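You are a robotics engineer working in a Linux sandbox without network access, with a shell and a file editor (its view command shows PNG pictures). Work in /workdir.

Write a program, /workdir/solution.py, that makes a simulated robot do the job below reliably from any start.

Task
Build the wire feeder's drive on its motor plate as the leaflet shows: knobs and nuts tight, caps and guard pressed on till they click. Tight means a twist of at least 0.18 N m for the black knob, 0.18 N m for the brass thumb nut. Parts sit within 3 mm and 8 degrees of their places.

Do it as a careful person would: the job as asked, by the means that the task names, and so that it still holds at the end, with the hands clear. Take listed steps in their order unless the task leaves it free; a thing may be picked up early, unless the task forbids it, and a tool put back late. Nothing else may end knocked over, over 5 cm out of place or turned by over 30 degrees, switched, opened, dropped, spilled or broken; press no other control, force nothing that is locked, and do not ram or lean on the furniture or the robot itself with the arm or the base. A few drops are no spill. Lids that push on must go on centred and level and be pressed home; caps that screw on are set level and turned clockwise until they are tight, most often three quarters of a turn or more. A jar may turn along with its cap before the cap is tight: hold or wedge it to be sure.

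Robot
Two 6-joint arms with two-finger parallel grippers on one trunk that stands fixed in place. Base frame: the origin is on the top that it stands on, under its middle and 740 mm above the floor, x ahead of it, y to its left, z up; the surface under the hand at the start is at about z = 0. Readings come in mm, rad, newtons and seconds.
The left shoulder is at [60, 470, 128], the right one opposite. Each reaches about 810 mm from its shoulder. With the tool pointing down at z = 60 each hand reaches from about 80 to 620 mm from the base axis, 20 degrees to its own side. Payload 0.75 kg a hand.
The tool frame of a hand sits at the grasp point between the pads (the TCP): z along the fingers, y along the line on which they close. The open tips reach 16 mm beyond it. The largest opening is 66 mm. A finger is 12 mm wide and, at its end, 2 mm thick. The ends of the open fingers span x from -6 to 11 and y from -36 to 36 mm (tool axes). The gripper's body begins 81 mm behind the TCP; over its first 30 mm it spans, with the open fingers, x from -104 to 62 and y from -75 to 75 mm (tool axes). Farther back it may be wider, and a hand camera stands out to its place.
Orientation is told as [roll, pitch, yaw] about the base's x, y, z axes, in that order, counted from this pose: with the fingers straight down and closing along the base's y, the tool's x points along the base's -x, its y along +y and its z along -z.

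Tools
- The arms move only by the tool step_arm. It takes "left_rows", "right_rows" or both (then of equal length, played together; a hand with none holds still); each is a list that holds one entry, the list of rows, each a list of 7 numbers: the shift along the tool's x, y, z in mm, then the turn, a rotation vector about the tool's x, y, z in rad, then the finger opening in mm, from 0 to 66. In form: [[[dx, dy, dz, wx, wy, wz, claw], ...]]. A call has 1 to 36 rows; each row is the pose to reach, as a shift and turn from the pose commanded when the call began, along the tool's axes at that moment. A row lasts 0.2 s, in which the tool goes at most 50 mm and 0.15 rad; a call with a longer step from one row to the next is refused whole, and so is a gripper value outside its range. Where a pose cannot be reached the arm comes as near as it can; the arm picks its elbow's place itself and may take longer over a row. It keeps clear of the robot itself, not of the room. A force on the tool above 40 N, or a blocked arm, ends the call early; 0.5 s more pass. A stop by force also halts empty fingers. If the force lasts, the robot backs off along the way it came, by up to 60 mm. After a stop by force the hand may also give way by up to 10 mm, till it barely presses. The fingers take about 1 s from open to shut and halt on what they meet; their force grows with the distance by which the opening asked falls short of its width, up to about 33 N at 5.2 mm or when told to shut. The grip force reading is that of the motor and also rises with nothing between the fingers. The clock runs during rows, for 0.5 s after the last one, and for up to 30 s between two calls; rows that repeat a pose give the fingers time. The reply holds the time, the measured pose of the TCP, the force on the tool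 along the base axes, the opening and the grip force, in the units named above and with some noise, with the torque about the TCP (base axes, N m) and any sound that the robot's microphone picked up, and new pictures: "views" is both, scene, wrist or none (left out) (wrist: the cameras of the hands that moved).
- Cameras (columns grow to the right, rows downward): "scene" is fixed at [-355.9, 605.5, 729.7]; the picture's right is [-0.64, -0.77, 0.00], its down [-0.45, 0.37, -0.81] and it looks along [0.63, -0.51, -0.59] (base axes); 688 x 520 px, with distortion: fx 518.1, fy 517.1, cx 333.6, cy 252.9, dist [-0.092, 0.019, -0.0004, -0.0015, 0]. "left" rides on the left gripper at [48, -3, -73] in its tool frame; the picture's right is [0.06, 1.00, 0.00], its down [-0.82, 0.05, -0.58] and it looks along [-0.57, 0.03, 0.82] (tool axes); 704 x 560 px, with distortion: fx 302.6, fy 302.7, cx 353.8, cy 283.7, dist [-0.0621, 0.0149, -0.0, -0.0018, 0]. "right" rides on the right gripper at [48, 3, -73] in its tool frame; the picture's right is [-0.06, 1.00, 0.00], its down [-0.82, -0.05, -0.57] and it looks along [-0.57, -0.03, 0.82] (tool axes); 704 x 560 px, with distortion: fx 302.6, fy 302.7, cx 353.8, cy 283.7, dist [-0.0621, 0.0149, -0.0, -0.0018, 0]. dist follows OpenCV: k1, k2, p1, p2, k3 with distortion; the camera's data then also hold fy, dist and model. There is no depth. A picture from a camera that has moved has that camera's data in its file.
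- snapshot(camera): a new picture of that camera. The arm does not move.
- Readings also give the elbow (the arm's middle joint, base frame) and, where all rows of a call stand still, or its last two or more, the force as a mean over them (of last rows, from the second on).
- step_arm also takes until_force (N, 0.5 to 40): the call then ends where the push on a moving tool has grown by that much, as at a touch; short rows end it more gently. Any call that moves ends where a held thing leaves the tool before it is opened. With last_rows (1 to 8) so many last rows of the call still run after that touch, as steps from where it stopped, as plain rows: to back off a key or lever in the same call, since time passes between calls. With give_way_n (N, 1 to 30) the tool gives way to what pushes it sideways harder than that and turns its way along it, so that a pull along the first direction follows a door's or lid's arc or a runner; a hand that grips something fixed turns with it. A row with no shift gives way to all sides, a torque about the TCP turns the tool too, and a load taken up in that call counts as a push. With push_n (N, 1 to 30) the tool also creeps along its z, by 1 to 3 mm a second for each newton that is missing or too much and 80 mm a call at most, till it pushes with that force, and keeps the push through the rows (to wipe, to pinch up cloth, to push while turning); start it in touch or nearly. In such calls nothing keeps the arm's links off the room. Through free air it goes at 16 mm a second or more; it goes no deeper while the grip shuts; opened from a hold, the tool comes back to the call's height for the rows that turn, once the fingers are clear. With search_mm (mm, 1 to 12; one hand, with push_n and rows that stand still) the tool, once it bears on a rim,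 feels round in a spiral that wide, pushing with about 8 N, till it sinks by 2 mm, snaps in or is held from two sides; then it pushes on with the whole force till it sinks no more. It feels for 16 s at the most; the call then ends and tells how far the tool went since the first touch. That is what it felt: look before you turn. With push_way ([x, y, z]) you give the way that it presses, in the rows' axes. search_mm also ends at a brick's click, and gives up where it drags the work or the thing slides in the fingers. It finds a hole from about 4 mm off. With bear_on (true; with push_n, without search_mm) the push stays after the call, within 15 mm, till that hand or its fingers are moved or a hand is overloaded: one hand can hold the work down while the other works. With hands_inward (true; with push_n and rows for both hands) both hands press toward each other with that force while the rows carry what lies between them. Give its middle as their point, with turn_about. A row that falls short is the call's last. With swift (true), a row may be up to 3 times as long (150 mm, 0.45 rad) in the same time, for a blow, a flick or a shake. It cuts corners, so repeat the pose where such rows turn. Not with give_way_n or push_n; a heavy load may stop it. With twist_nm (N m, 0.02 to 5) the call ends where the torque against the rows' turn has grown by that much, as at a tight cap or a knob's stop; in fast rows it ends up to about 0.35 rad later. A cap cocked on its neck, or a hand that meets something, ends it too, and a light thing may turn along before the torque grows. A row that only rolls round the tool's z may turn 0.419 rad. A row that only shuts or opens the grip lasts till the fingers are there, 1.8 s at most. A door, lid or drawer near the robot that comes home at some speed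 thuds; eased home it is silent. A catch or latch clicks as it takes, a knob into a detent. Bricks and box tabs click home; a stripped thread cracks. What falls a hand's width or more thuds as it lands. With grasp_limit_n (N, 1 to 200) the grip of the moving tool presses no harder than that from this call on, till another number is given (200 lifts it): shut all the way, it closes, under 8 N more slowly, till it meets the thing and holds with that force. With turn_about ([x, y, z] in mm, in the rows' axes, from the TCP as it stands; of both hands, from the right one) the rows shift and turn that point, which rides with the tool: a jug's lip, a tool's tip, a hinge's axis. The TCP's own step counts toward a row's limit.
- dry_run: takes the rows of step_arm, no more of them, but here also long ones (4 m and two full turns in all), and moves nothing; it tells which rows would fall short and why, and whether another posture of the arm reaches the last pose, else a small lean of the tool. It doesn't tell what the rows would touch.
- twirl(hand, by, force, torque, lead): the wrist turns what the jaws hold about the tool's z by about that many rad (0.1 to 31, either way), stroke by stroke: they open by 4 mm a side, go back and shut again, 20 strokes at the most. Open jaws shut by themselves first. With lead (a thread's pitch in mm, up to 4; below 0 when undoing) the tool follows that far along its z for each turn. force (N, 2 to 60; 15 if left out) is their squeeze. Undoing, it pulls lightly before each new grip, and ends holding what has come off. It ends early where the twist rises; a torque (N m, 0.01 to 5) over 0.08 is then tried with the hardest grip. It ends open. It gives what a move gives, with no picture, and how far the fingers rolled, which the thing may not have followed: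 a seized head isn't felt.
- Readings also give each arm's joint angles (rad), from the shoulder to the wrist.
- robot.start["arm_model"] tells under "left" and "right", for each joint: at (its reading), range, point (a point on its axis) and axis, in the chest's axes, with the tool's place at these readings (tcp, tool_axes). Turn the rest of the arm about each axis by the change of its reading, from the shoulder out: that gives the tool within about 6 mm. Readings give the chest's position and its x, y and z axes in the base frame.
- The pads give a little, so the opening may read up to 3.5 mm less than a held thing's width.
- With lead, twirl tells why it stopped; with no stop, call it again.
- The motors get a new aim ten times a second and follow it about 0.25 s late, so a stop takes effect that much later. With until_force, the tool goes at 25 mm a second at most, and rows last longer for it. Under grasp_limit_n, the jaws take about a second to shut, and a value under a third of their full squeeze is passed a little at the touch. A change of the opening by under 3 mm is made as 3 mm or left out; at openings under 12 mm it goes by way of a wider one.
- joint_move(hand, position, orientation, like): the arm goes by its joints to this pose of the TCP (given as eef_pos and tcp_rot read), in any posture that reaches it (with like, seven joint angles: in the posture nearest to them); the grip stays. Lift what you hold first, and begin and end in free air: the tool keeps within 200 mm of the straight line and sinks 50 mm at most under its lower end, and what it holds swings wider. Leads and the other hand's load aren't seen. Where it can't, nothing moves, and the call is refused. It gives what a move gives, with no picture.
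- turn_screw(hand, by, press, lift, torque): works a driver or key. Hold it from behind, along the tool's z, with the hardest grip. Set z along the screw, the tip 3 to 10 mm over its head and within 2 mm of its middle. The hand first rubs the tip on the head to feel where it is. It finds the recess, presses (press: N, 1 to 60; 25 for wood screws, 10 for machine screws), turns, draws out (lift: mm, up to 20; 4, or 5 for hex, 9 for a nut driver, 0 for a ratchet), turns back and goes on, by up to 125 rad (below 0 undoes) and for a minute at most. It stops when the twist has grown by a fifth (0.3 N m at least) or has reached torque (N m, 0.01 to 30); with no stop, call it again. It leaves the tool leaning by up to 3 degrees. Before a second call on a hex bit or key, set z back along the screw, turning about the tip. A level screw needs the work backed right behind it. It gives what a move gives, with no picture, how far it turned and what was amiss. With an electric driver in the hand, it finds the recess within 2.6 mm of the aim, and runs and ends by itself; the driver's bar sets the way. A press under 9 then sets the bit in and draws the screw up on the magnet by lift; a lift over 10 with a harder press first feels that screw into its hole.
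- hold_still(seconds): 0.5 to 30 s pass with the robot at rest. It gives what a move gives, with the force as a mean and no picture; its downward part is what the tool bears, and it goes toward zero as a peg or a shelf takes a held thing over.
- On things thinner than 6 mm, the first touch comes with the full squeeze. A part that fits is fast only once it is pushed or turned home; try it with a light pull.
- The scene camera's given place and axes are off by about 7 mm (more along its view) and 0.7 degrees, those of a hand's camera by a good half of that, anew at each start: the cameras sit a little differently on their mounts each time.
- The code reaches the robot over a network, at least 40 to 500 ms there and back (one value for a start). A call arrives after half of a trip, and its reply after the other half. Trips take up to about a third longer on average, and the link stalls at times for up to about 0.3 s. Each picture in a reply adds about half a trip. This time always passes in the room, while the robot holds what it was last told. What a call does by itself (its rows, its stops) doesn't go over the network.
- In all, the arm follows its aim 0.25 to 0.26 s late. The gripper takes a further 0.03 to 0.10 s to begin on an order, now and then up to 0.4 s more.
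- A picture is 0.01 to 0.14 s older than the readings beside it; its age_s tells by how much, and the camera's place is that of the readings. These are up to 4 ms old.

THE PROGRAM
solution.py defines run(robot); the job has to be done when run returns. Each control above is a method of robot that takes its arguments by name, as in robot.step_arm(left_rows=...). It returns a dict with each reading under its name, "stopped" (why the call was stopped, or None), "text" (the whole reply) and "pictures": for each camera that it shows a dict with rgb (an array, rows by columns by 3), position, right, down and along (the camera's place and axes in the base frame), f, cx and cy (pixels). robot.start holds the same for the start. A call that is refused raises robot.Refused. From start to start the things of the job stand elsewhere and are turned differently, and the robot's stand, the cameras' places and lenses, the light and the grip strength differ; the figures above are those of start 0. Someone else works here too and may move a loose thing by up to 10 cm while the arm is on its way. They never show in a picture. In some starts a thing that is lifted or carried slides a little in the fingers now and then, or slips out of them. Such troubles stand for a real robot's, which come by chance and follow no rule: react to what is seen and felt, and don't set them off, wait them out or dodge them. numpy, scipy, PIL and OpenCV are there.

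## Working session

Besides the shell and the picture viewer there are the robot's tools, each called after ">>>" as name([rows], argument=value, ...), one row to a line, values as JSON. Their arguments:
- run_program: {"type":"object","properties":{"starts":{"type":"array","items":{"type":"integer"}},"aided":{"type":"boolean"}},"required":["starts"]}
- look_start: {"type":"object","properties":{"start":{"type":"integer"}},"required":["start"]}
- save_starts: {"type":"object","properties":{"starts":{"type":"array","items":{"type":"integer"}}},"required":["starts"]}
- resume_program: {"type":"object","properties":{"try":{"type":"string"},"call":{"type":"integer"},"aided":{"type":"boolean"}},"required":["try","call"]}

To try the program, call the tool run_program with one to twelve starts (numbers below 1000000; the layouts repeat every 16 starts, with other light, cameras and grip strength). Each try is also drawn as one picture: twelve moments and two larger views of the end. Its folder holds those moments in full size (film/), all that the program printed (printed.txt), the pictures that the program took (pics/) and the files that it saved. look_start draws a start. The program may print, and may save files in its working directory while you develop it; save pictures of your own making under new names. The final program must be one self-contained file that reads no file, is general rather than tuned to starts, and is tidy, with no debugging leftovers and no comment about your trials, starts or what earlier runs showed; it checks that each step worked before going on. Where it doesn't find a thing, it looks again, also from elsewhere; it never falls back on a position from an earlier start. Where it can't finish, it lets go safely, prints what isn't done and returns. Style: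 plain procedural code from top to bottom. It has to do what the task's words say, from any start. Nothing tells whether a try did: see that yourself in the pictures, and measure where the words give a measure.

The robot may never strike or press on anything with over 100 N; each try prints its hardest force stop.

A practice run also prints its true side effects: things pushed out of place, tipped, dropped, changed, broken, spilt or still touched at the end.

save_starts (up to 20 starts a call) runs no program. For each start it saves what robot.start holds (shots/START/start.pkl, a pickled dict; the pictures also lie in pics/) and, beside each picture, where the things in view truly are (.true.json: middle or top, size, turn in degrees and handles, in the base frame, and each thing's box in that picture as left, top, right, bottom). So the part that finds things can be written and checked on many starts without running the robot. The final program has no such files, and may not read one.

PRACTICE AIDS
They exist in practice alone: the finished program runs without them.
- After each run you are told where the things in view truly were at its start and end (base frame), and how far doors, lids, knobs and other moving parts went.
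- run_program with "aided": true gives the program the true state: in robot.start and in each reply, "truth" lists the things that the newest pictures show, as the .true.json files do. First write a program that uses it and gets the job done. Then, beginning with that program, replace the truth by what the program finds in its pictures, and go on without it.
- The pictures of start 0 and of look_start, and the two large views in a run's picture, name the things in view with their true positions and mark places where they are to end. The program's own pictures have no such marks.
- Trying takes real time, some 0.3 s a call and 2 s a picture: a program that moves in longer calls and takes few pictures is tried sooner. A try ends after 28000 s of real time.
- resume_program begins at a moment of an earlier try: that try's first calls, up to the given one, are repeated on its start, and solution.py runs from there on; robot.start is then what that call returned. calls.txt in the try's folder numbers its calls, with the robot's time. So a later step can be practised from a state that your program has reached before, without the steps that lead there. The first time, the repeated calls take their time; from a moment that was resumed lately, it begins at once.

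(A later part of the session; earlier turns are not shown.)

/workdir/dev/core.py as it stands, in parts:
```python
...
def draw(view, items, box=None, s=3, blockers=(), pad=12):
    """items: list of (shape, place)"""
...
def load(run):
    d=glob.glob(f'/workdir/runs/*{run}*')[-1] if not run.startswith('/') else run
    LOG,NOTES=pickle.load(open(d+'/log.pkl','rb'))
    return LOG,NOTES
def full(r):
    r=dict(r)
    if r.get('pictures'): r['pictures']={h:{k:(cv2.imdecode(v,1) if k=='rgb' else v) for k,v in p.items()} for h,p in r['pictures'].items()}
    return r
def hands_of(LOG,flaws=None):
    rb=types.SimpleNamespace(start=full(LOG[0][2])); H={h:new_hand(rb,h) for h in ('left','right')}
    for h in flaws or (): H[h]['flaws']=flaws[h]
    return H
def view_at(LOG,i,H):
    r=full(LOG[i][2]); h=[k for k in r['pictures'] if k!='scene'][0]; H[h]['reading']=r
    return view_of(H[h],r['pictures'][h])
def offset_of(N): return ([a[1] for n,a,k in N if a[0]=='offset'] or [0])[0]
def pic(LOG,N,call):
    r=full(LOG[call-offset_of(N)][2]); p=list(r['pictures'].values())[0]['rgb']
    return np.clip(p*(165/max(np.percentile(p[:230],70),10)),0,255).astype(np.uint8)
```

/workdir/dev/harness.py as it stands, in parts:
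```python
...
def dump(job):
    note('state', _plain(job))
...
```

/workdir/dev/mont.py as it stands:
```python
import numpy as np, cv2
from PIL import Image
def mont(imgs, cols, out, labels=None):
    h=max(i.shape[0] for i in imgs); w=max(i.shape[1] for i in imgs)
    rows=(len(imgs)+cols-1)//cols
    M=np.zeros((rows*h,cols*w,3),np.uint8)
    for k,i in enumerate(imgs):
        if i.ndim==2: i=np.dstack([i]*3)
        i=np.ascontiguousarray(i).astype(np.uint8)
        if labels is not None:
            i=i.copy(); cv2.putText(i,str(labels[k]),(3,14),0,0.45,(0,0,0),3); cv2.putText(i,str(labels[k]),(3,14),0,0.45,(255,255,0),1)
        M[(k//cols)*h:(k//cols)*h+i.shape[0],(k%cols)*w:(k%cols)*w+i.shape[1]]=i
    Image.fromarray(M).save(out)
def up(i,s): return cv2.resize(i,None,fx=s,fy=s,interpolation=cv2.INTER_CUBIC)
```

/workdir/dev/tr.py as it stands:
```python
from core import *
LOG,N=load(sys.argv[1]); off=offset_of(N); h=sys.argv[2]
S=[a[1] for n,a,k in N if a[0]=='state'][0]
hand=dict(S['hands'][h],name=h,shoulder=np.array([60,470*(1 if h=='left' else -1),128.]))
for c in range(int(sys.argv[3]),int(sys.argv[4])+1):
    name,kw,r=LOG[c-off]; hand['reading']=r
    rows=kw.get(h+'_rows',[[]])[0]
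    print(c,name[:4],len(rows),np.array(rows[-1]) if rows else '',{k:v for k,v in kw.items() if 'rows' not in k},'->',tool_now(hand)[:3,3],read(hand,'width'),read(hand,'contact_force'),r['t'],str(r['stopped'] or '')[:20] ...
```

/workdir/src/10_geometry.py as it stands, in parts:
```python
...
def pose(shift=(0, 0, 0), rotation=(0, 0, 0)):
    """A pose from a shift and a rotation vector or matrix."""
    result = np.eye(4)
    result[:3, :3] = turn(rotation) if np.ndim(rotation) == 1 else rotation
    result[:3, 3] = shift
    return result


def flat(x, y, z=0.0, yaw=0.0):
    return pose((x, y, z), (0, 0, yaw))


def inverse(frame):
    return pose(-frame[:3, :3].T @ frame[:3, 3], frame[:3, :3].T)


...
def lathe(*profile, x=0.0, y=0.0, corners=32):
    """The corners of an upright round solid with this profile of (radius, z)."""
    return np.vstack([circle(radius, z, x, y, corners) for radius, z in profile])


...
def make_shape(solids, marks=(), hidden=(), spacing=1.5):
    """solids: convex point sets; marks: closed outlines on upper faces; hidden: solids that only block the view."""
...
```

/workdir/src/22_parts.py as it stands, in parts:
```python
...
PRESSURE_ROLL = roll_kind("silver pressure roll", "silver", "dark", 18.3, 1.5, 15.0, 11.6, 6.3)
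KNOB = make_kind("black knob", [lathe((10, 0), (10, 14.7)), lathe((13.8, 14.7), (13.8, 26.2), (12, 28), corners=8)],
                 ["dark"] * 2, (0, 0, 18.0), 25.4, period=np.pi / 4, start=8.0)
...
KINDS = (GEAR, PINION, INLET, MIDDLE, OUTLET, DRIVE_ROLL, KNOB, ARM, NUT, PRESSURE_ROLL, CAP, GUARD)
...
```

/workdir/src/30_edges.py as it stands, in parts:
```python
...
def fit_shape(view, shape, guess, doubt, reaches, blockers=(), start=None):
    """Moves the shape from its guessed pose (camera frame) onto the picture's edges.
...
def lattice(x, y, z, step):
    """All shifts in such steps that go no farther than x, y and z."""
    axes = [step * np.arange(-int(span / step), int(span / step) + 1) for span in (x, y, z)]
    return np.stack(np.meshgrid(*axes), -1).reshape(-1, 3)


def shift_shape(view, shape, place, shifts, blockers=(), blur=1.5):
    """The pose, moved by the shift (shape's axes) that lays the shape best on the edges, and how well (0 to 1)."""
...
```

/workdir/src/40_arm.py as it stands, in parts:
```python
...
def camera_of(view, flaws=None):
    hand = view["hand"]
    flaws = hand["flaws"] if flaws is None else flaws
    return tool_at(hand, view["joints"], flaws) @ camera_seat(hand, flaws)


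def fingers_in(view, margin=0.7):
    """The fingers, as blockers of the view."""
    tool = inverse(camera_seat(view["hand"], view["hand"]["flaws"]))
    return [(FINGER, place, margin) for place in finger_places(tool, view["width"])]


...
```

View /workdir/pics/t.png

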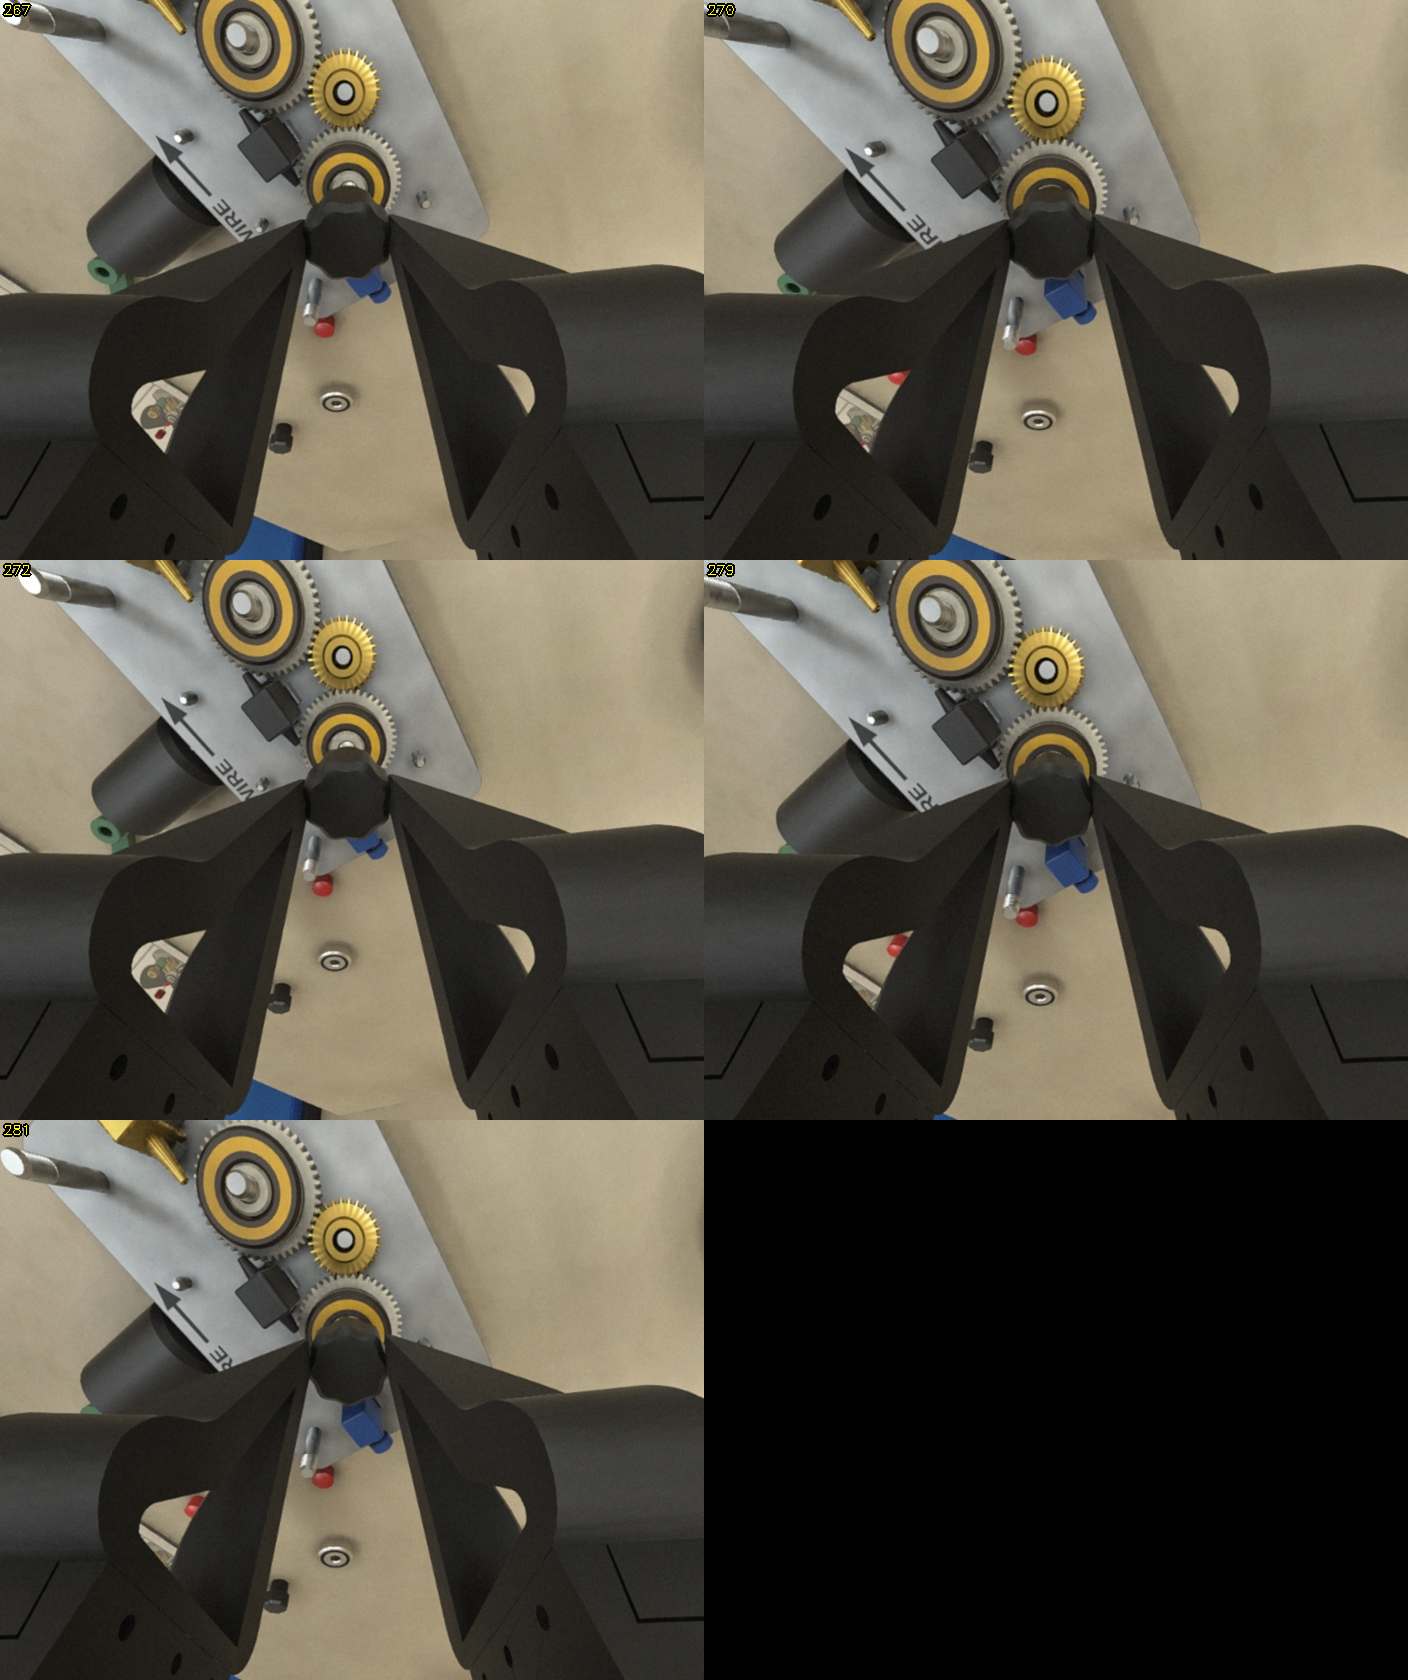

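```bash
cd /workdir/dev; python3 tr.py 019_start2 right 264 284 | cut -c1-260; cat core.py
```

```text
264 step 1 [0. 0. 0. 0. 0. 0. 0.] {'grasp_limit_n': 200} -> [ 148.23 -187.93   36.06] 26.1 [-0.1, 0.3, 6.4] 702.8  
265 step 12 [-144.83  -73.08 -107.72   -0.     -0.01    0.28    0.  ] {} -> [253.69 -67.8  138.18] 26.1 [-1.3, -3.7, -1.1] 706.4  
266 step 4 [ 1.06  1.63 13.95 -0.    0.01 -0.02  0.  ] {} -> [255.   -65.25 129.9 ] 26.1 [-0.1, 0.8, 1.3] 707.9  
267 step 1 [0. 0. 0. 0. 0. 0. 0.] {'views': 'wrist'} -> [255.   -65.35 129.6 ] 26.1 [0.0, 0.4, 1.1] 708.7  
268 step 7 [-0.59 -0.72  3.34 -0.    0.02  0.    0.  ] {} -> [254.87 -65.15 125.9 ] 26.1 [0.2, 0.2, 1.8] 711.1  
269 step 10 [-0.55 -0.41 22.62  0.   -0.    0.    0.  ] {'until_force': 7.0} -> [253.9  -66.34 116.37] 26.1 [-0.2, -0.4, -1.2] 712.9 stopped in row 6 (ri 
270 step 1 [0. 0. 0. 0. 0. 0. 0.] {'views': 'wrist'} -> [253.81 -66.64 116.67] 26.1 [-0.6, 0.5, -1.9] 713.8  
271 step 4 [ -1.28   0.74 -29.83  -0.    -0.04  -0.     0.  ] {} -> [253.85 -65.8  135.89] 26.1 [-0.4, 1.1, -2.6] 715.6  
272 step 1 [0. 0. 0. 0. 0. 0. 0.] {'views': 'wrist'} -> [253.95 -65.7  136.29] 26.1 [0.1, 0.9, -1.6] 716.5  
273 step 7 [ 0.19 -1.38 27.21  0.    0.08  0.    0.  ] {} -> [254.96 -63.45 124.33] 26.1 [0.0, 0.7, 1.3] 718.9  
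274 step 7 [ 0.38 -0.8  -1.54 -0.    0.    0.    0.  ] {} -> [255.98 -65.26 125.7 ] 26.1 [0.3, 0.4, 1.4] 721.0  
275 step 7 [-0.78  0.94 -0.19  0.   -0.    0.    0.  ] {} -> [255.67 -63.34 125.63] 26.1 [0.2, 0.8, 2.0] 723.1  
276 step 7 [ 0.73 -0.26 -0.21 -0.    0.   -0.    0.  ] {} -> [255.18 -64.37 126.2 ] 26.1 [0.8, 0.6, 1.3] 725.1  
277 step 10 [-1.56 -0.57 23.25  0.   -0.    0.    0.  ] {'until_force': 7.0} -> [255.12 -64.34 119.  ] 25.9 [-0.5, -0.4, -1.5] 726.9 stopped in row 6 (ri 
278 step 3 [0. 0. 0. 0. 0. 0. 0.] {'push_n': 10.0, 'search_mm': 3.0} -> [253.63 -66.96 115.48] 24.4 [6.3, 4.9, 8.2] 744.6  
279 step 1 [0. 0. 0. 0. 0. 0. 0.] {'views': 'wrist'} -> [253.63 -66.96 115.48] 24.4 [5.7, 4.5, 7.4] 745.5  
280 step 4 [  0.33   0.74 -30.89  -0.    -0.04  -0.     0.  ] {} -> [252.59 -68.7  120.08] 24.3 [6.2, 4.2, -22.2] 747.3  
281 step 1 [0. 0. 0. 0. 0. 0. 0.] {'views': 'wrist'} -> [252.6  -68.8  120.28] 24.3 [5.8, 4.2, -23.0] 748.2  
282 step 8 [ 2.37 -0.62  7.36 -0.   -0.1   0.    0.  ] {} -> [251.55 -70.36 120.73] 24.3 [6.4, 4.8, -7.4] 750.8  
283 step 8 [-1.79 -0.23 -8.71 -0.   -0.02  0.    0.  ] {} -> [240.14 -64.44 151.72] 0.0 [-1.0, -0.5, 0.0] 752.2 stopped in row 5 (ri 
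284 step 22 [ 293.33 -257.64  -83.62    0.05    0.04    1.08   66.  ] {} -> [ 328.44 -448.97  201.32] 66.0 [2.7, 0.5, 1.3] 758.0  
import glob, pickle, sys, time, json, types
def note(*a, **k): pass
def say(*a): print(*[np.round(x, 2) if isinstance(x, (float, np.ndarray, np.floating)) else x for x in a])
for _f in sorted(glob.glob('/workdir/src/[0-9]*.py')):
    exec(compile(open(_f).read(), _f, 'exec'))
from mont import mont, up
np.set_printoptions(suppress=True, precision=2, linewidth=170)
DEG=np.array([1,1,1,57.3,57.3,57.3])
def draw(view, items, box=None, s=3, blockers=(), pad=12):
    """items: list of (shape, place)"""
    E=[seen_edges(view,sh,pl,blockers) for sh,pl in items]
    U=[pixels(view,carry(pl,e[0])) for (sh,pl),e in zip(items,E)]
    if box is None:
        a=np.vstack(U) if U else []; box=np.r_[a.min(0)-pad,a.max(0)+pad].astype(int) if len(a) else (0,0,704,560)
    x0,y0,x1,y1=max(box[0],0),max(box[1],0),box[2],box[3]
    if s>50: s=s/max(x1-x0,y1-y0)
    im=up(np.ascontiguousarray(np.clip(view['rgb'][y0:y1,x0:x1]*view.get('gain',1),0,255).astype(np.uint8)),s)
    for u,e in zip(U,E):
        for (x,y),w in zip(u,e[2]):
            cv2.circle(im,(int(round((x-x0+0.5)*s-0.5)),int(round((y-y0+0.5)*s-0.5))),1 if s>2.5 else 0,(255,0,255) if w>0.9 else (0,255,255),-1)
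    return im
def load(run):
    d=glob.glob(f'/workdir/runs/*{run}*')[-1] if not run.startswith('/') else run
    LOG,NOTES=pickle.load(open(d+'/log.pkl','rb'))
    return LOG,NOTES
def full(r):
    r=dict(r)
    if r.get('pictures'): r['pictures']={h:{k:(cv2.imdecode(v,1) if k=='rgb' else v) for k,v in p.items()} for h,p in r['pictures'].items()}
    return r
def hands_of(LOG,flaws=None):
    rb=types.SimpleNamespace(start=full(LOG[0][2])); H={h:new_hand(rb,h) for h in ('left','right')}
    for h in flaws or (): H[h]['flaws']=flaws[h]
    return H
def view_at(LOG,i,H):
    r=full(LOG[i][2]); h=[k for k in r['pictures'] if k!='scene'][0]; H[h]['reading']=r
    return view_of(H[h],r['pictures'][h])
def offset_of(N): return ([a[1] for n,a,k in N if a[0]=='offset'] or [0])[0]
def pic(LOG,N,call):
    r=full(LOG[call-offset_of(N)][2]); p=list(r['pictures'].values())[0]['rgb']
    return np.clip(p*(165/max(np.percentile(p[:230],70),10)),0,255).astype(np.uint8)
```

```bash
cd /workdir/dev; cat > k.py <<'E'
from core import *
LOG,N=load('019_start2')
S=[a[1] for n,a,k in N if a[0]=='state'][-1]
H=hands_of(LOG,{h:S['hands'][h]['flaws'] for h in S['hands']})
ims=[]
for c in (263,267,270,279,297,312):
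    p=pic(LOG,N,c)[170:300,280:420]
    p=np.clip(255*(p/255.)**0.55,0,255).astype(np.uint8)
    ims.append(up(p,4))
mont(ims,3,'/workdir/pics/t.png',[263,267,270,279,297,312])
E
python3 k.py
```

```text
(no output)
```

View /workdir/pics/t.png

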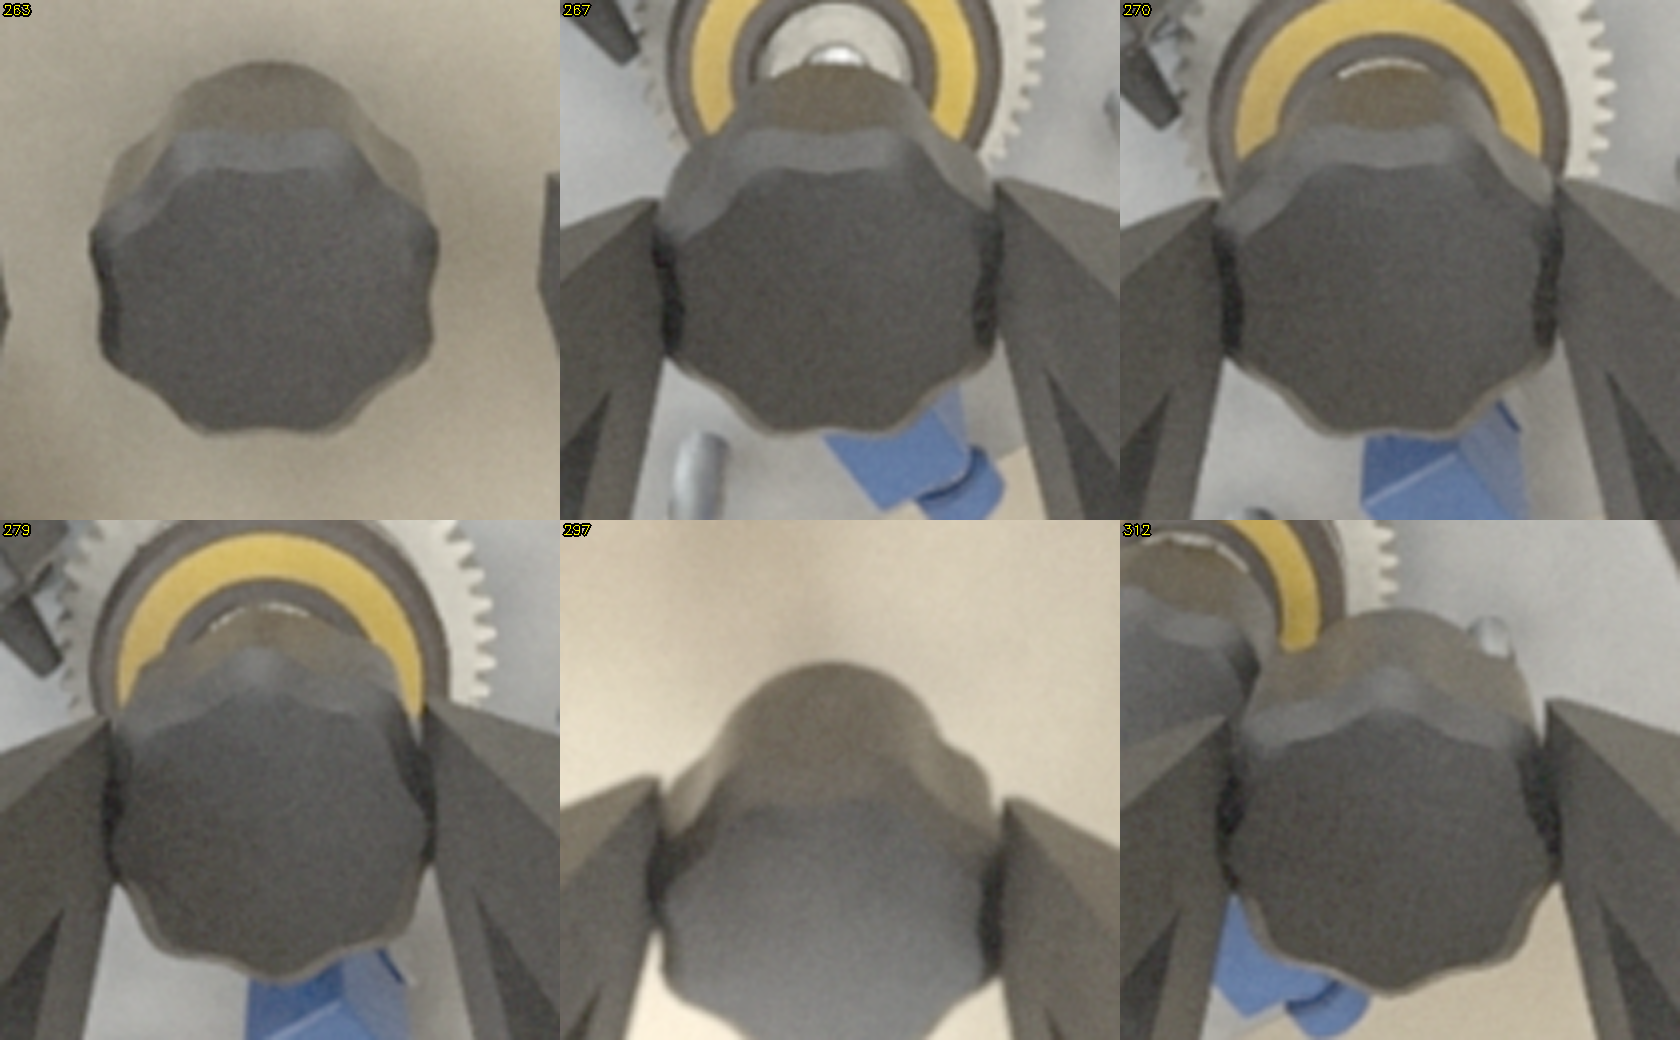

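```bash
cd /workdir; for r in 019_start2 018_start0 018_start5; do echo == $r; grep -E "pick |offset|lined|down|felt|inspect" runs/$r/said.txt | sed -E 's/\[\(\(.*//; s/  +/ /g' | cut -c1-110 | head -75; done | head -150
```

```text
== 019_start2
[71] pick white gear right [247.02 70.14 10.09] 
[84] offset [-0.86 0.51 41.27 -0.22 0.27 0.16]
[87] lined [-0.58 0.38 40.19]
[88] down [-0.38 -0.89 27.56] [-0.4, -1.0, -1.2]
[89] felt [-0.75 -0.07 -0.83] [0.4, -7.2, 10.3]
[90] offset [-0.43 0.33 -0.37 0.01 -0.55 -0.71]
[93] inspect white gear [-0.1, 0.1, -0.4, -1.0, -0.7, -0.0, (0.39)] [-0.3, 0.0, 0.4, -0.9, -0.7, -0.0, (0.39)]
[95] pick white gear right [ 220. -489.64 10.13] 
[102] offset [-0.64 2.75 42.09 -0.19 -0.64 -0.18]
[104] lined [ 0.11 -0.77 41.48]
[105] down [-0.1 -0.08 0.56] [-0.9, -1.0, 1.3]
[106] offset [ 0.39 -0.02 0.07 0.25 -0.93 0.11]
[109] inspect white gear [0.0, 0.1, 0.3, -1.0, -0.3, 0.0, (0.35)] [0.0, 0.1, 0.9, -0.9, -0.4, -0.0, (0.36)]
[112] pick brass pinion left [ 93.18 285.88 9.83] 
[120] down [ 0.13 -0.56 5.75] [-0.1, 0.2, -0.1]
[125] pick brass pinion right [140.18 -0.41 10. ] 
[132] offset [-0.27 1.48 28.02 0.55 -0.24 0.15]
[134] lined [ 0.23 -0.26 27.23]
[135] down [-0.05 -0.3 0.7 ] [-0.7, -0.7, 0.9]
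[136] offset [ 0.23 -0.44 1.02 0.08 0.03 0.37]
[139] inspect brass pinion [0.1, -0.1, 0.5, 0.1, 0.3, 0.0, (0.53)] [0.1, -0.2, 1.2, 0.4, 0.3, -0.0, (0.53)]
[141] pick black middle guide right [ 428.16 -440.16 13.43] 
[148] offset [-1.6 0.52 18.43 0.11 -0.05 -0.03]
[154] lined [-0.17 1.18 16.65]
[155] down [ 0.37 1.44 -0.56] [-1.7, -0.3, 1.4]
[156] offset [ 1.5 -0.07 -1.05 0.84 -0.54 -0.11]
[159] inspect black middle guide [0.1, -0.0, 1.0, -0.1, 0.1, -0.1, (0.67)] [-0.0, -0.0, 1.3, -0.1, -0.0, -0.1,
[162] pick blue inlet guide left [354.92 262.61 13.09] 
[171] offset [-0.56 2.39 12.29 0.36 -0.44 -0.2 ]
[173] lined [-0.15 0.55 12.62]
[174] down [-0.12 -1.27 -0.59] [-1.2, 1.7, 1.1]
[175] offset [ 0.89 0.09 -0.53 0.77 -0.2 0.22]
[178] inspect blue inlet guide [0.3, -0.0, 0.8, 0.2, 0.3, 0.3, (0.58)] [0.2, -0.0, 1.5, 0.2, -0.0, 0.2, (0.57)
[181] pick brass outlet guide right [ 397.15 -169.88 13.48] 
[189] offset [ 1.49 -1.2 15.06 -0.11 -0.07 -0.39]
[193] lined [-0.48 0.59 14.27]
[194] down [-0.18 -1.61 3.24] [-1.2, -0.7, -1.6]
[195] felt [-0.83 -0.76 -1.73] [2.6, -7.6, 10.4]
[196] offset [-0.87 0.08 -1.85 -0.77 0.64 -2.29]
[199] inspect brass outlet guide [-0.1, 0.3, -1.0, -0.4, -0.3, 1.2, (0.51)] [0.1, 0.1, -0.4, -1.0, -0.4, 1.3, 
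[202] pick yellow drive roll right [126.65 -73.73 5.72] 
[209] offset [-0.39 1.4 32.88 -0.35 0.05 0.31]
[215] lined [ 0.84 0.53 29.86]
[216] down [-0.42 -0.99 0.71] [-1.0, -0.1, -1.4]
[217] offset [-0.14 -0.89 0.1 0.3 -0.28 0.03]
[220] inspect yellow drive roll [-0.0, -0.7, 0.1, 1.0, -0.3, 0.0, (0.8)] [-0.0, -0.8, 0.4, 0.8, -0.3, -0.0, (0
[223] pick yellow drive roll left [255.84 139.72 6.53] 
[232] down [-1.29 1. 5.57] [0.4, 1.4, -0.1]
[237] pick yellow drive roll right [138.76 -18.86 6. ] 
[246] offset [-0.1 -1.52 32.59 -1.08 -0.12 0.48]
[252] lined [ 0.8 1.64 31.26]
[253] down [ 0.89 1.39 10.74] [0.7, 1.0, -1.7]
[254] felt [0.2 1.3 0.24] [-1.0, -1.4, 2.1]
[255] offset [-0.07 0.97 0.46 -0.72 0.22 -0.24]
[258] inspect yellow drive roll [0.3, 0.8, 1.0, -0.5, 0.0, -0.0, (0.73)] [0.3, 0.7, 1.3, -0.5, 0.0, 0.0, (0.72
[260] pick black knob right [ 147.87 -189.8 14.24] 
[267] offset [ 0.18 -0.21 22.32 0.84 -0.53 0.09]
[268] lined [-0.23 -0.31 18.65]
[269] down [-1.2 -1.5 9.12] [-0.2, -0.4, -1.2]
[270] offset [-2.09 -5.55 9.91 -9.87 3.32 -0.23]
[272] offset [-1.08 -0.77 29.31 2.28 -0.62 -0.19]
[276] lined [-0.37 -0.26 19.33]
[277] down [-0.42 -0.24 12.13] [-0.5, -0.4, -1.5]
[278] felt [-1.91 -2.86 8.62] [6.3, 4.9, 8.2]
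[279] offset [-1.77 -4.45 8.77 -3.12 0.99 -0.68]
[281] offset [-1.87 -5.04 9.76 -7.79 2.52 -0.25]
[286] pick black knob left [496.05 150.84 12.91] 
[300] down [-0.44 0.78 6.8 ] [-0.1, 1.1, 0.2]
[305] pick black knob right [119.6 -19.02 14. ] 
[312] offset [-19.27 13.3 30.91 3.12 -0.61 2.71]
== 018_start0
== 018_start5
```

```bash
cd /workdir; grep -h "\] pick " runs/01[3-9]*/said.txt | python3 -c "
import sys,re,collections,numpy as np
D=collections.defaultdict(list)
for l in sys.stdin:
    m=re.match(r'\[\d+\] pick (.*) (left|right) \[(.*?)\] \[\(\(?\[(.*?)\]',l)
    if m: D[m[1]].append(float(m[4].split(',')[2]))
for k,v in D.items(): print(k,len(v),np.round(np.mean(v),2),np.round(np.std(v),2),v)
"; cat dev/tuneparts.py; cat dev/data.py | head -40
```

```text
white gear 5 11.19 0.91 [10.42, 10.69, 11.62, 12.77, 10.43]
brass pinion 3 9.91 0.39 [9.49, 9.8, 10.43]
black middle guide 3 13.37 0.11 [13.21, 13.45, 13.45]
blue inlet guide 2 12.8 0.03 [12.83, 12.77]
brass outlet guide 2 12.14 0.04 [12.17, 12.1]
yellow drive roll 6 7.42 0.85 [6.54, 8.5, 8.66, 6.95, 6.67, 7.2]
black knob 9 16.13 0.5 [16.23, 15.18, 16.64, 16.44, 16.5, 15.45, 15.87, 16.16, 16.71]
green pressure arm 2 16.84 0.12 [16.72, 16.95]
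brass thumb nut 2 8.6 0.72 [7.88, 9.31]
silver pressure roll 3 5.59 0.85 [4.52, 6.6, 5.66]
red cap 6 6.83 0.29 [6.51, 6.5, 6.67, 6.95, 7.14, 7.22]
orange gear guard 2 19.9 0.55 [19.35, 20.46]
from pshapes2 import *
LOG,N=load('008_start3'); _,plate,flaws,S=N[-1][1]; H=hands_of(LOG,flaws)
T=dict(guard=(guard,382,-206,-3),brass=(guide,235,-358,-37),black=(black,435,-315,75),gear=(gear,377,-345,None),yellow=(yellow,361,-443,None),green=(green,228,-430,-135),knob=(knob,225,-229,None),nut=(nut,312,-268,None),silver=(silver,81,-149,None),pinion=(pinion,410,355,None),blue=(guide,117,197,52),cap=(cap,108,249,None))
ims=[]
for k in sys.argv[1:]:
    f,x,y,yaw=T[k]; sh=f(); V=[];PL=[];G=[]
    for n,a,_ in N:
        if a[0]!='close' or a[1]!=k: continue
        v=view_at(LOG,n-1,H); C=camera_of(v); b=fingers_in(v,1.5)
        g=inverse(C)@flat(x,y,0,np.radians(yaw or 0))@(flat(-22,0) if k=='green' else np.eye(4))
        g,_=shift_shape(v,sh,g,lattice(12,12,0,0.7),b,blur=2.)
        p,sup,_=fit_shape(v,sh,g,[3,3,.001,.001,.001,.05 if yaw is not None else 1e-4],(5,4,3,2,1.5),b)
        if sup>0.25: V.append(v);PL.append(p);G.append(g)
    P,PL,b=tune(f,V,PL,G,[3,3,.001,.001,.001,.05 if yaw is not None else 1e-4],rounds=(0.7,0.4,0.2,0.1))
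    print(k,P,round(b,2)); sh=f(**P)
    W=np.array([twist_of(camera_of(v)@fit_shape(v,sh,p,[3,3,5,.001,.001,.05 if yaw is not None else 1e-4],(2,1.5,1.5),fingers_in(v,1.5))[0])*DEG for v,p in zip(V,PL)]); print('   ',W.mean(0)[[0,1,2,5]],W.std(0)[[0,1,2,5]],len(V))
    ims+=([draw(v,[(sh,p)],s=380 if k in ('guard','green') else 190,pad=6) for v,p in zip(V,PL)]+[np.zeros((5,5,3))]*5)[:5]
mont(ims,5 if k in('guard','green') else 10,'../pics/t.png')
from core import *
RUNS=['008_start3','008_start0','008_start11','008_start7','008_start14','008_start25','007_start5','007_start8']
BYNAME={k['name']:k for k in KINDS}
def truth_pose(t):
    k=BYNAME.get(t['name'])
    if k is None: return None,None
    c=k['shape']['corners']; mid=(c.min(0)+c.max(0))/2
    return k,flat(t['centre'][0],t['centre'][1],0,np.radians(t['yaw']+(90 if 'guard' in t['name'] else 0)))@pose((-mid[0],-mid[1],0))
def survey(run):
    LOG,N=load(run); job=N[-1][1]; H=hands_of(LOG,job[2])
    V=[view_at(LOG,n-1,H) for n,a,k in N if a[0]=='survey']
    T=[]
    for L in LOG:
        for t in L[2].get('truth') or ():
            if not any(u['name']==t['name'] and u['centre']==t['centre'] for u in T): T.append(t)
    return V,H,job[1],T
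```

```bash
cd /workdir/dev; cat > closeups.py <<'E'
from core import *
import re, os
BY={k['name']:k for k in KINDS}
def closeups(pattern='01[3-9]*'):
    out=[]
    for d in sorted(glob.glob('/workdir/runs/'+pattern)):
        if not os.path.exists(d+'/said.txt'): continue
        LOG,N=load(d); off=offset_of(N)
        S=[a[1] for n,a,k in N if a[0]=='state']
        if not S: continue
        S=S[0]
        H={n:dict(h,name=n,side=1 if n=='left' else -1,shoulder=np.array([60,470*(1 if n=='left' else -1),128.])) for n,h in S['hands'].items()}
        cur=None
        for l in open(d+'/said.txt'):
            m=re.match(r'\[(\d+)\] pick (.*) (left|right) \[(.*?)\] \[\(\(?\[(.*?)\]',l)
            if m: cur=(m[2],np.array(m[5].split(','),float)); c=int(m[1]); tag='above'
            else:
                m=re.match(r'\[(\d+)\]   at grip',l)
                if not m or cur is None: continue
                c=int(m[1]); tag='grip'
            try: v=view_at(LOG,c-off,{n:dict(h) for n,h in H.items()})
            except Exception as e: continue
            out.append((os.path.basename(d),c,tag,cur[0],cur[1],v))
    return out
if __name__=='__main__':
    C=closeups(); print(len(C))
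    pickle.dump(C,open('/tmp/closeups.pkl','wb'))
E
python3 closeups.py; cat > k.py <<'E'
from core import *
C=[c for c in pickle.load(open('/tmp/closeups.pkl','rb')) if c[3]=='black knob']
def lobes(R,r,z,n=8):
    a=np.arange(4*n)*2*np.pi/(4*n); rad=np.tile([R,(R+r)/2+0.1,r,(R+r)/2+0.1],n)
    return np.c_[rad*np.cos(a),rad*np.sin(a),np.full(4*n,z)]
def knob(R=13.8,b=10,zb=14.7,top=12,zt=26.2,h=28):
    return make_shape([lathe((b,0),(b,zb)),lathe((R,zb),(R,zt),(top,h),corners=8)],spacing=1.2)
def evaluate(sh,show=False):
    Z=[];ims=[]
    for run,c,tag,name,mid,v in C:
        cam=camera_of(v); b=fingers_in(v,2.0)
        g=max((shift_shape(v,sh,inverse(cam)@flat(*mid[:2],0,yaw),lattice(4,4,2,0.7),b) for yaw in np.arange(0,0.78,0.06)),key=lambda f:f[1])[0]
        p,s,_=fit_shape(v,sh,g,[4,4,5,.008,.008,.15],(4,3,2,1.5,1.5),b)
        Z.append((tag=='grip',(cam@p)[2,3],s))
        if show: ims.append(draw(v,[(sh,p)],s=400,blockers=b,pad=5))
    Z=np.array(Z)
    if show: mont(ims[:15],5,'../pics/t.png')
    return [(Z[Z[:,0]==k,1].mean().round(2),Z[Z[:,0]==k,1].std().round(2),Z[Z[:,0]==k,2].mean().round(3)) for k in (0,1)]
if __name__=='__main__':
  print(len(C),evaluate(knob(),True))
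  for kw in (dict(R=14.1),dict(R=14.1,top=12.6),dict(R=14.1,b=10.3,top=12.6),dict(R=14.2,b=10.2,top=12.3,zb=13),dict(R=14.2,b=10.2,top=12.3,zb=16)):
    print(kw,evaluate(knob(**kw)))
E
python3 k.py
```

```text
110
23 [(np.float64(3.15), np.float64(0.56), np.float64(0.867)), (np.float64(1.67), np.float64(0.33), np.float64(0.819))]
{'R': 14.1} [(np.float64(0.59), np.float64(0.74), np.float64(0.852)), (np.float64(0.52), np.float64(0.29), np.float64(0.791))]
{'R': 14.1, 'top': 12.6} [(np.float64(0.59), np.float64(0.74), np.float64(0.852)), (np.float64(0.48), np.float64(0.31), np.float64(0.792))]
{'R': 14.1, 'b': 10.3, 'top': 12.6} [(np.float64(0.42), np.float64(0.64), np.float64(0.862)), (np.float64(-0.05), np.float64(0.33), np.float64(0.815))]
{'R': 14.2, 'b': 10.2, 'top': 12.3, 'zb': 13} [(np.float64(-1.02), np.float64(0.6), np.float64(0.867)), (np.float64(-0.56), np.float64(0.47), np.float64(0.78))]
{'R': 14.2, 'b': 10.2, 'top': 12.3, 'zb': 16} [(np.float64(0.09), np.float64(1.06), np.float64(0.818)), (np.float64(-0.0), np.float64(0.31), np.float64(0.766))]
```

View /workdir/pics/t.png

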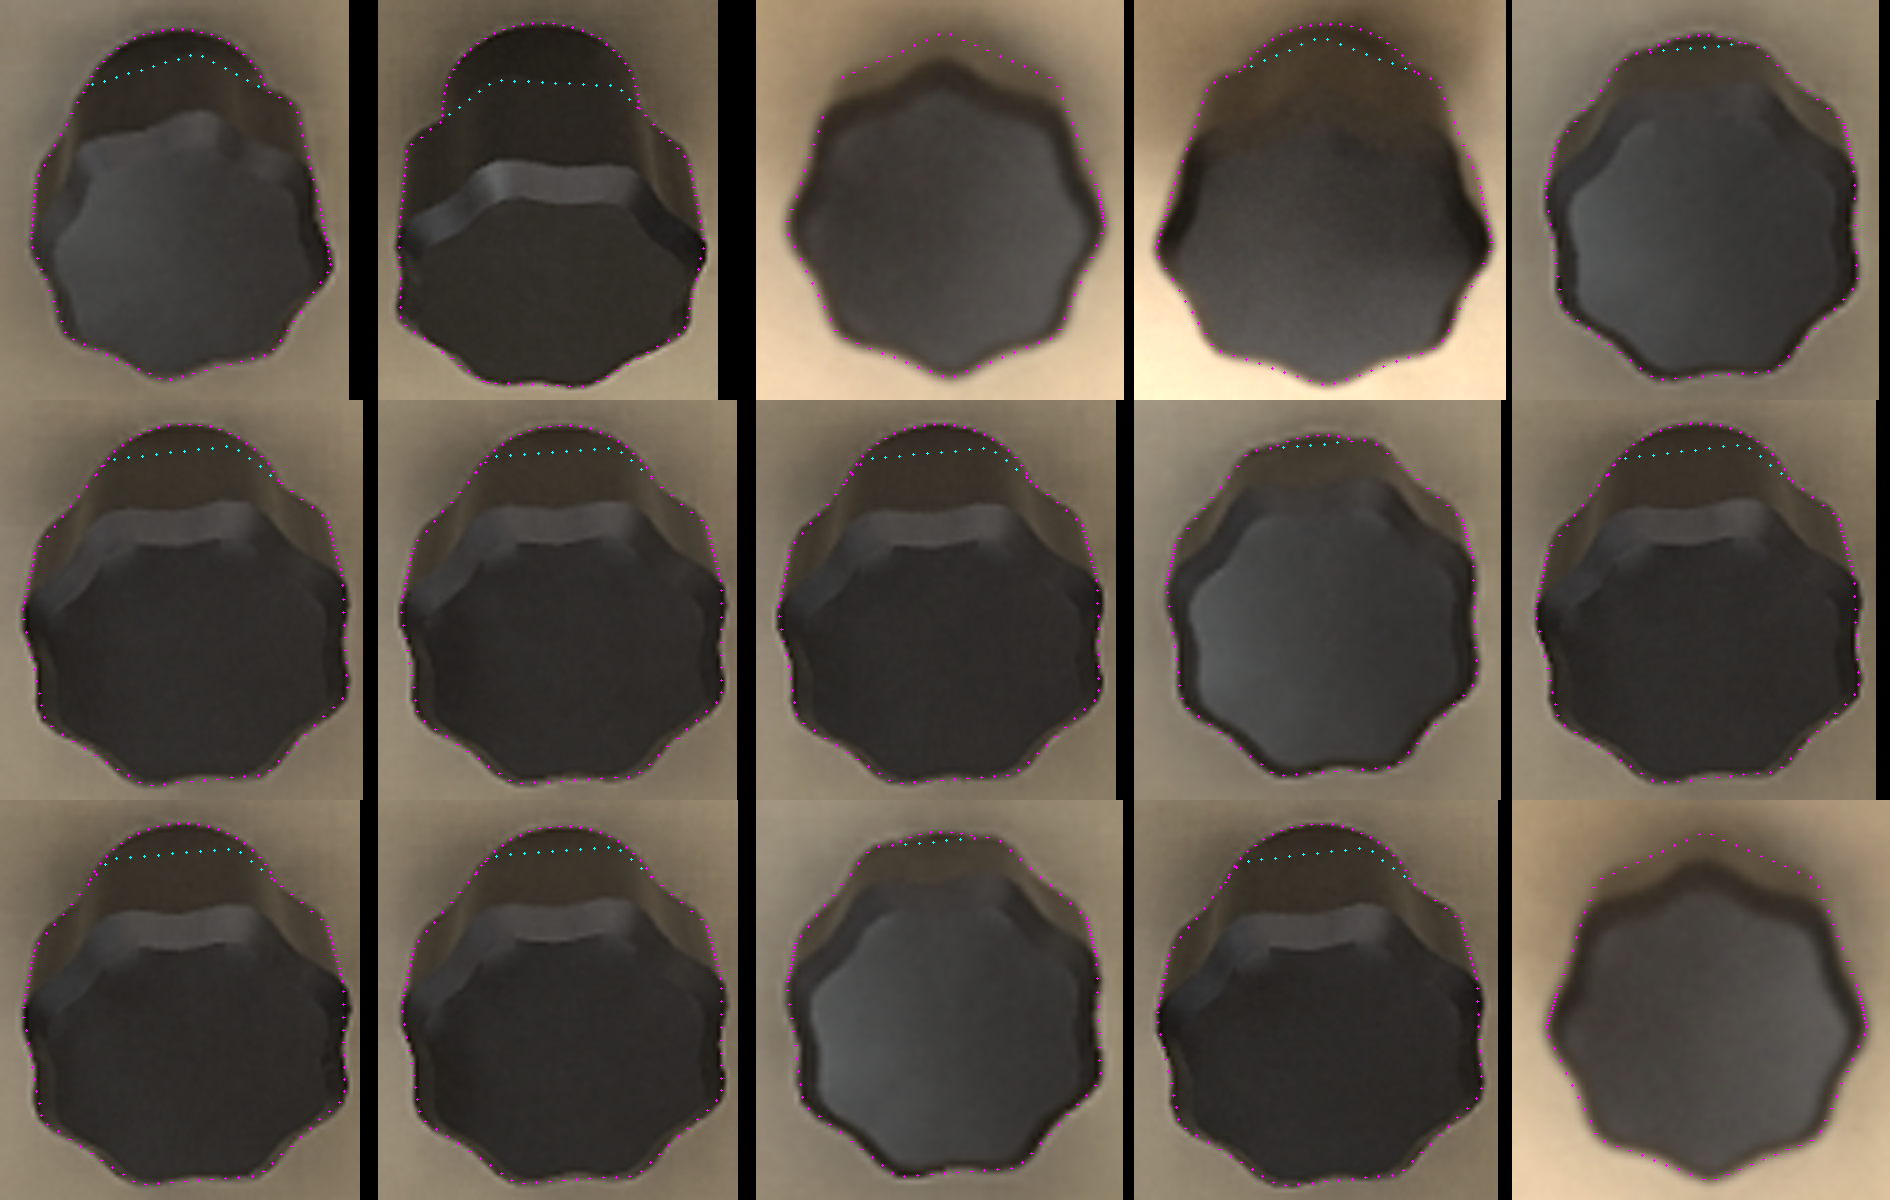

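```bash
cd /workdir; sed -i 's/\[lathe((10, 0), (10, 14.7)), lathe((13.8, 14.7), (13.8, 26.2), (12, 28), corners=8)\]/[lathe((10.2, 0), (10.2, 14.7)), lathe((14.1, 14.7), (14.1, 26.2), (12.4, 28), corners=8)]/' src/22_parts.py; cd dev; cat > k.py <<'E'
from core import *
ALL=pickle.load(open('/tmp/closeups.pkl','rb'))
def evaluate(kind,sh=None,ims=None):
    Z=[]; sh=sh or kind['shape']
    for run,c,tag,name,mid,v in ALL:
        if name!=kind['name']: continue
        cam=camera_of(v); b=fingers_in(v,2.0)
        g=max((shift_shape(v,sh,inverse(cam)@flat(*mid[:2],0,yaw)@pose(-kind['middle']*(1,1,0)),lattice(4,4,2,0.8),b) for yaw in (np.arange(0,kind['period'],0.06) if kind['period'] else [0])),key=lambda f:f[1])[0]
        p,s,_=fit_shape(v,sh,g,[4,4,5,.008,.008,.15],(4,3,2,1.5,1.5),b)
        Z.append((tag=='grip',(cam@p)[2,3],s))
        if ims is not None and tag=='grip': ims.append(draw(v,[(sh,p)],s=340,blockers=b,pad=5))
    Z=np.array(Z)
    return [(int((Z[:,0]==k).sum()),float(Z[Z[:,0]==k,1].mean().round(2)),float(Z[Z[:,0]==k,1].std().round(2)),float(Z[Z[:,0]==k,2].mean().round(3))) for k in (0,1)]
if __name__=='__main__':
  I=[]
  for k in KINDS:
    ims=[]; print(k['name'],evaluate(k,ims=ims)); I+=ims[:1]+ims[-1:]
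  mont(I,6,'../pics/t.png')
E
python3 k.py
```

```text
white gear [(5, 1.01, 1.51, 0.437), (6, 0.43, 1.39, 0.399)]
brass pinion [(3, 0.29, 1.58, 0.552), (3, 0.0, 1.36, 0.557)]
blue inlet guide [(2, -1.74, 0.38, 0.715), (2, -0.3, 0.18, 0.661)]
black middle guide [(3, -0.56, 0.14, 0.823), (3, -1.27, 0.2, 0.775)]
brass outlet guide [(2, -3.25, 0.11, 0.647), (2, -1.62, 0.45, 0.649)]
yellow drive roll [(6, 1.56, 0.95, 0.821), (8, 1.33, 0.92, 0.851)]
black knob [(9, 0.54, 0.67, 0.859), (14, 0.13, 0.31, 0.814)]
green pressure arm [(2, 1.87, 0.17, 0.732), (3, 1.4, 0.61, 0.832)]
brass thumb nut [(2, -0.73, 1.59, 0.784), (3, -0.12, 0.26, 0.784)]
silver pressure roll [(3, -0.55, 0.97, 0.7), (3, 0.65, 0.53, 0.835)]
red cap [(6, -0.32, 0.57, 0.892), (16, -0.19, 0.48, 0.785)]
orange gear guard [(2, 2.33, 0.55, 0.632), (2, 0.38, 1.08, 0.579)]
```

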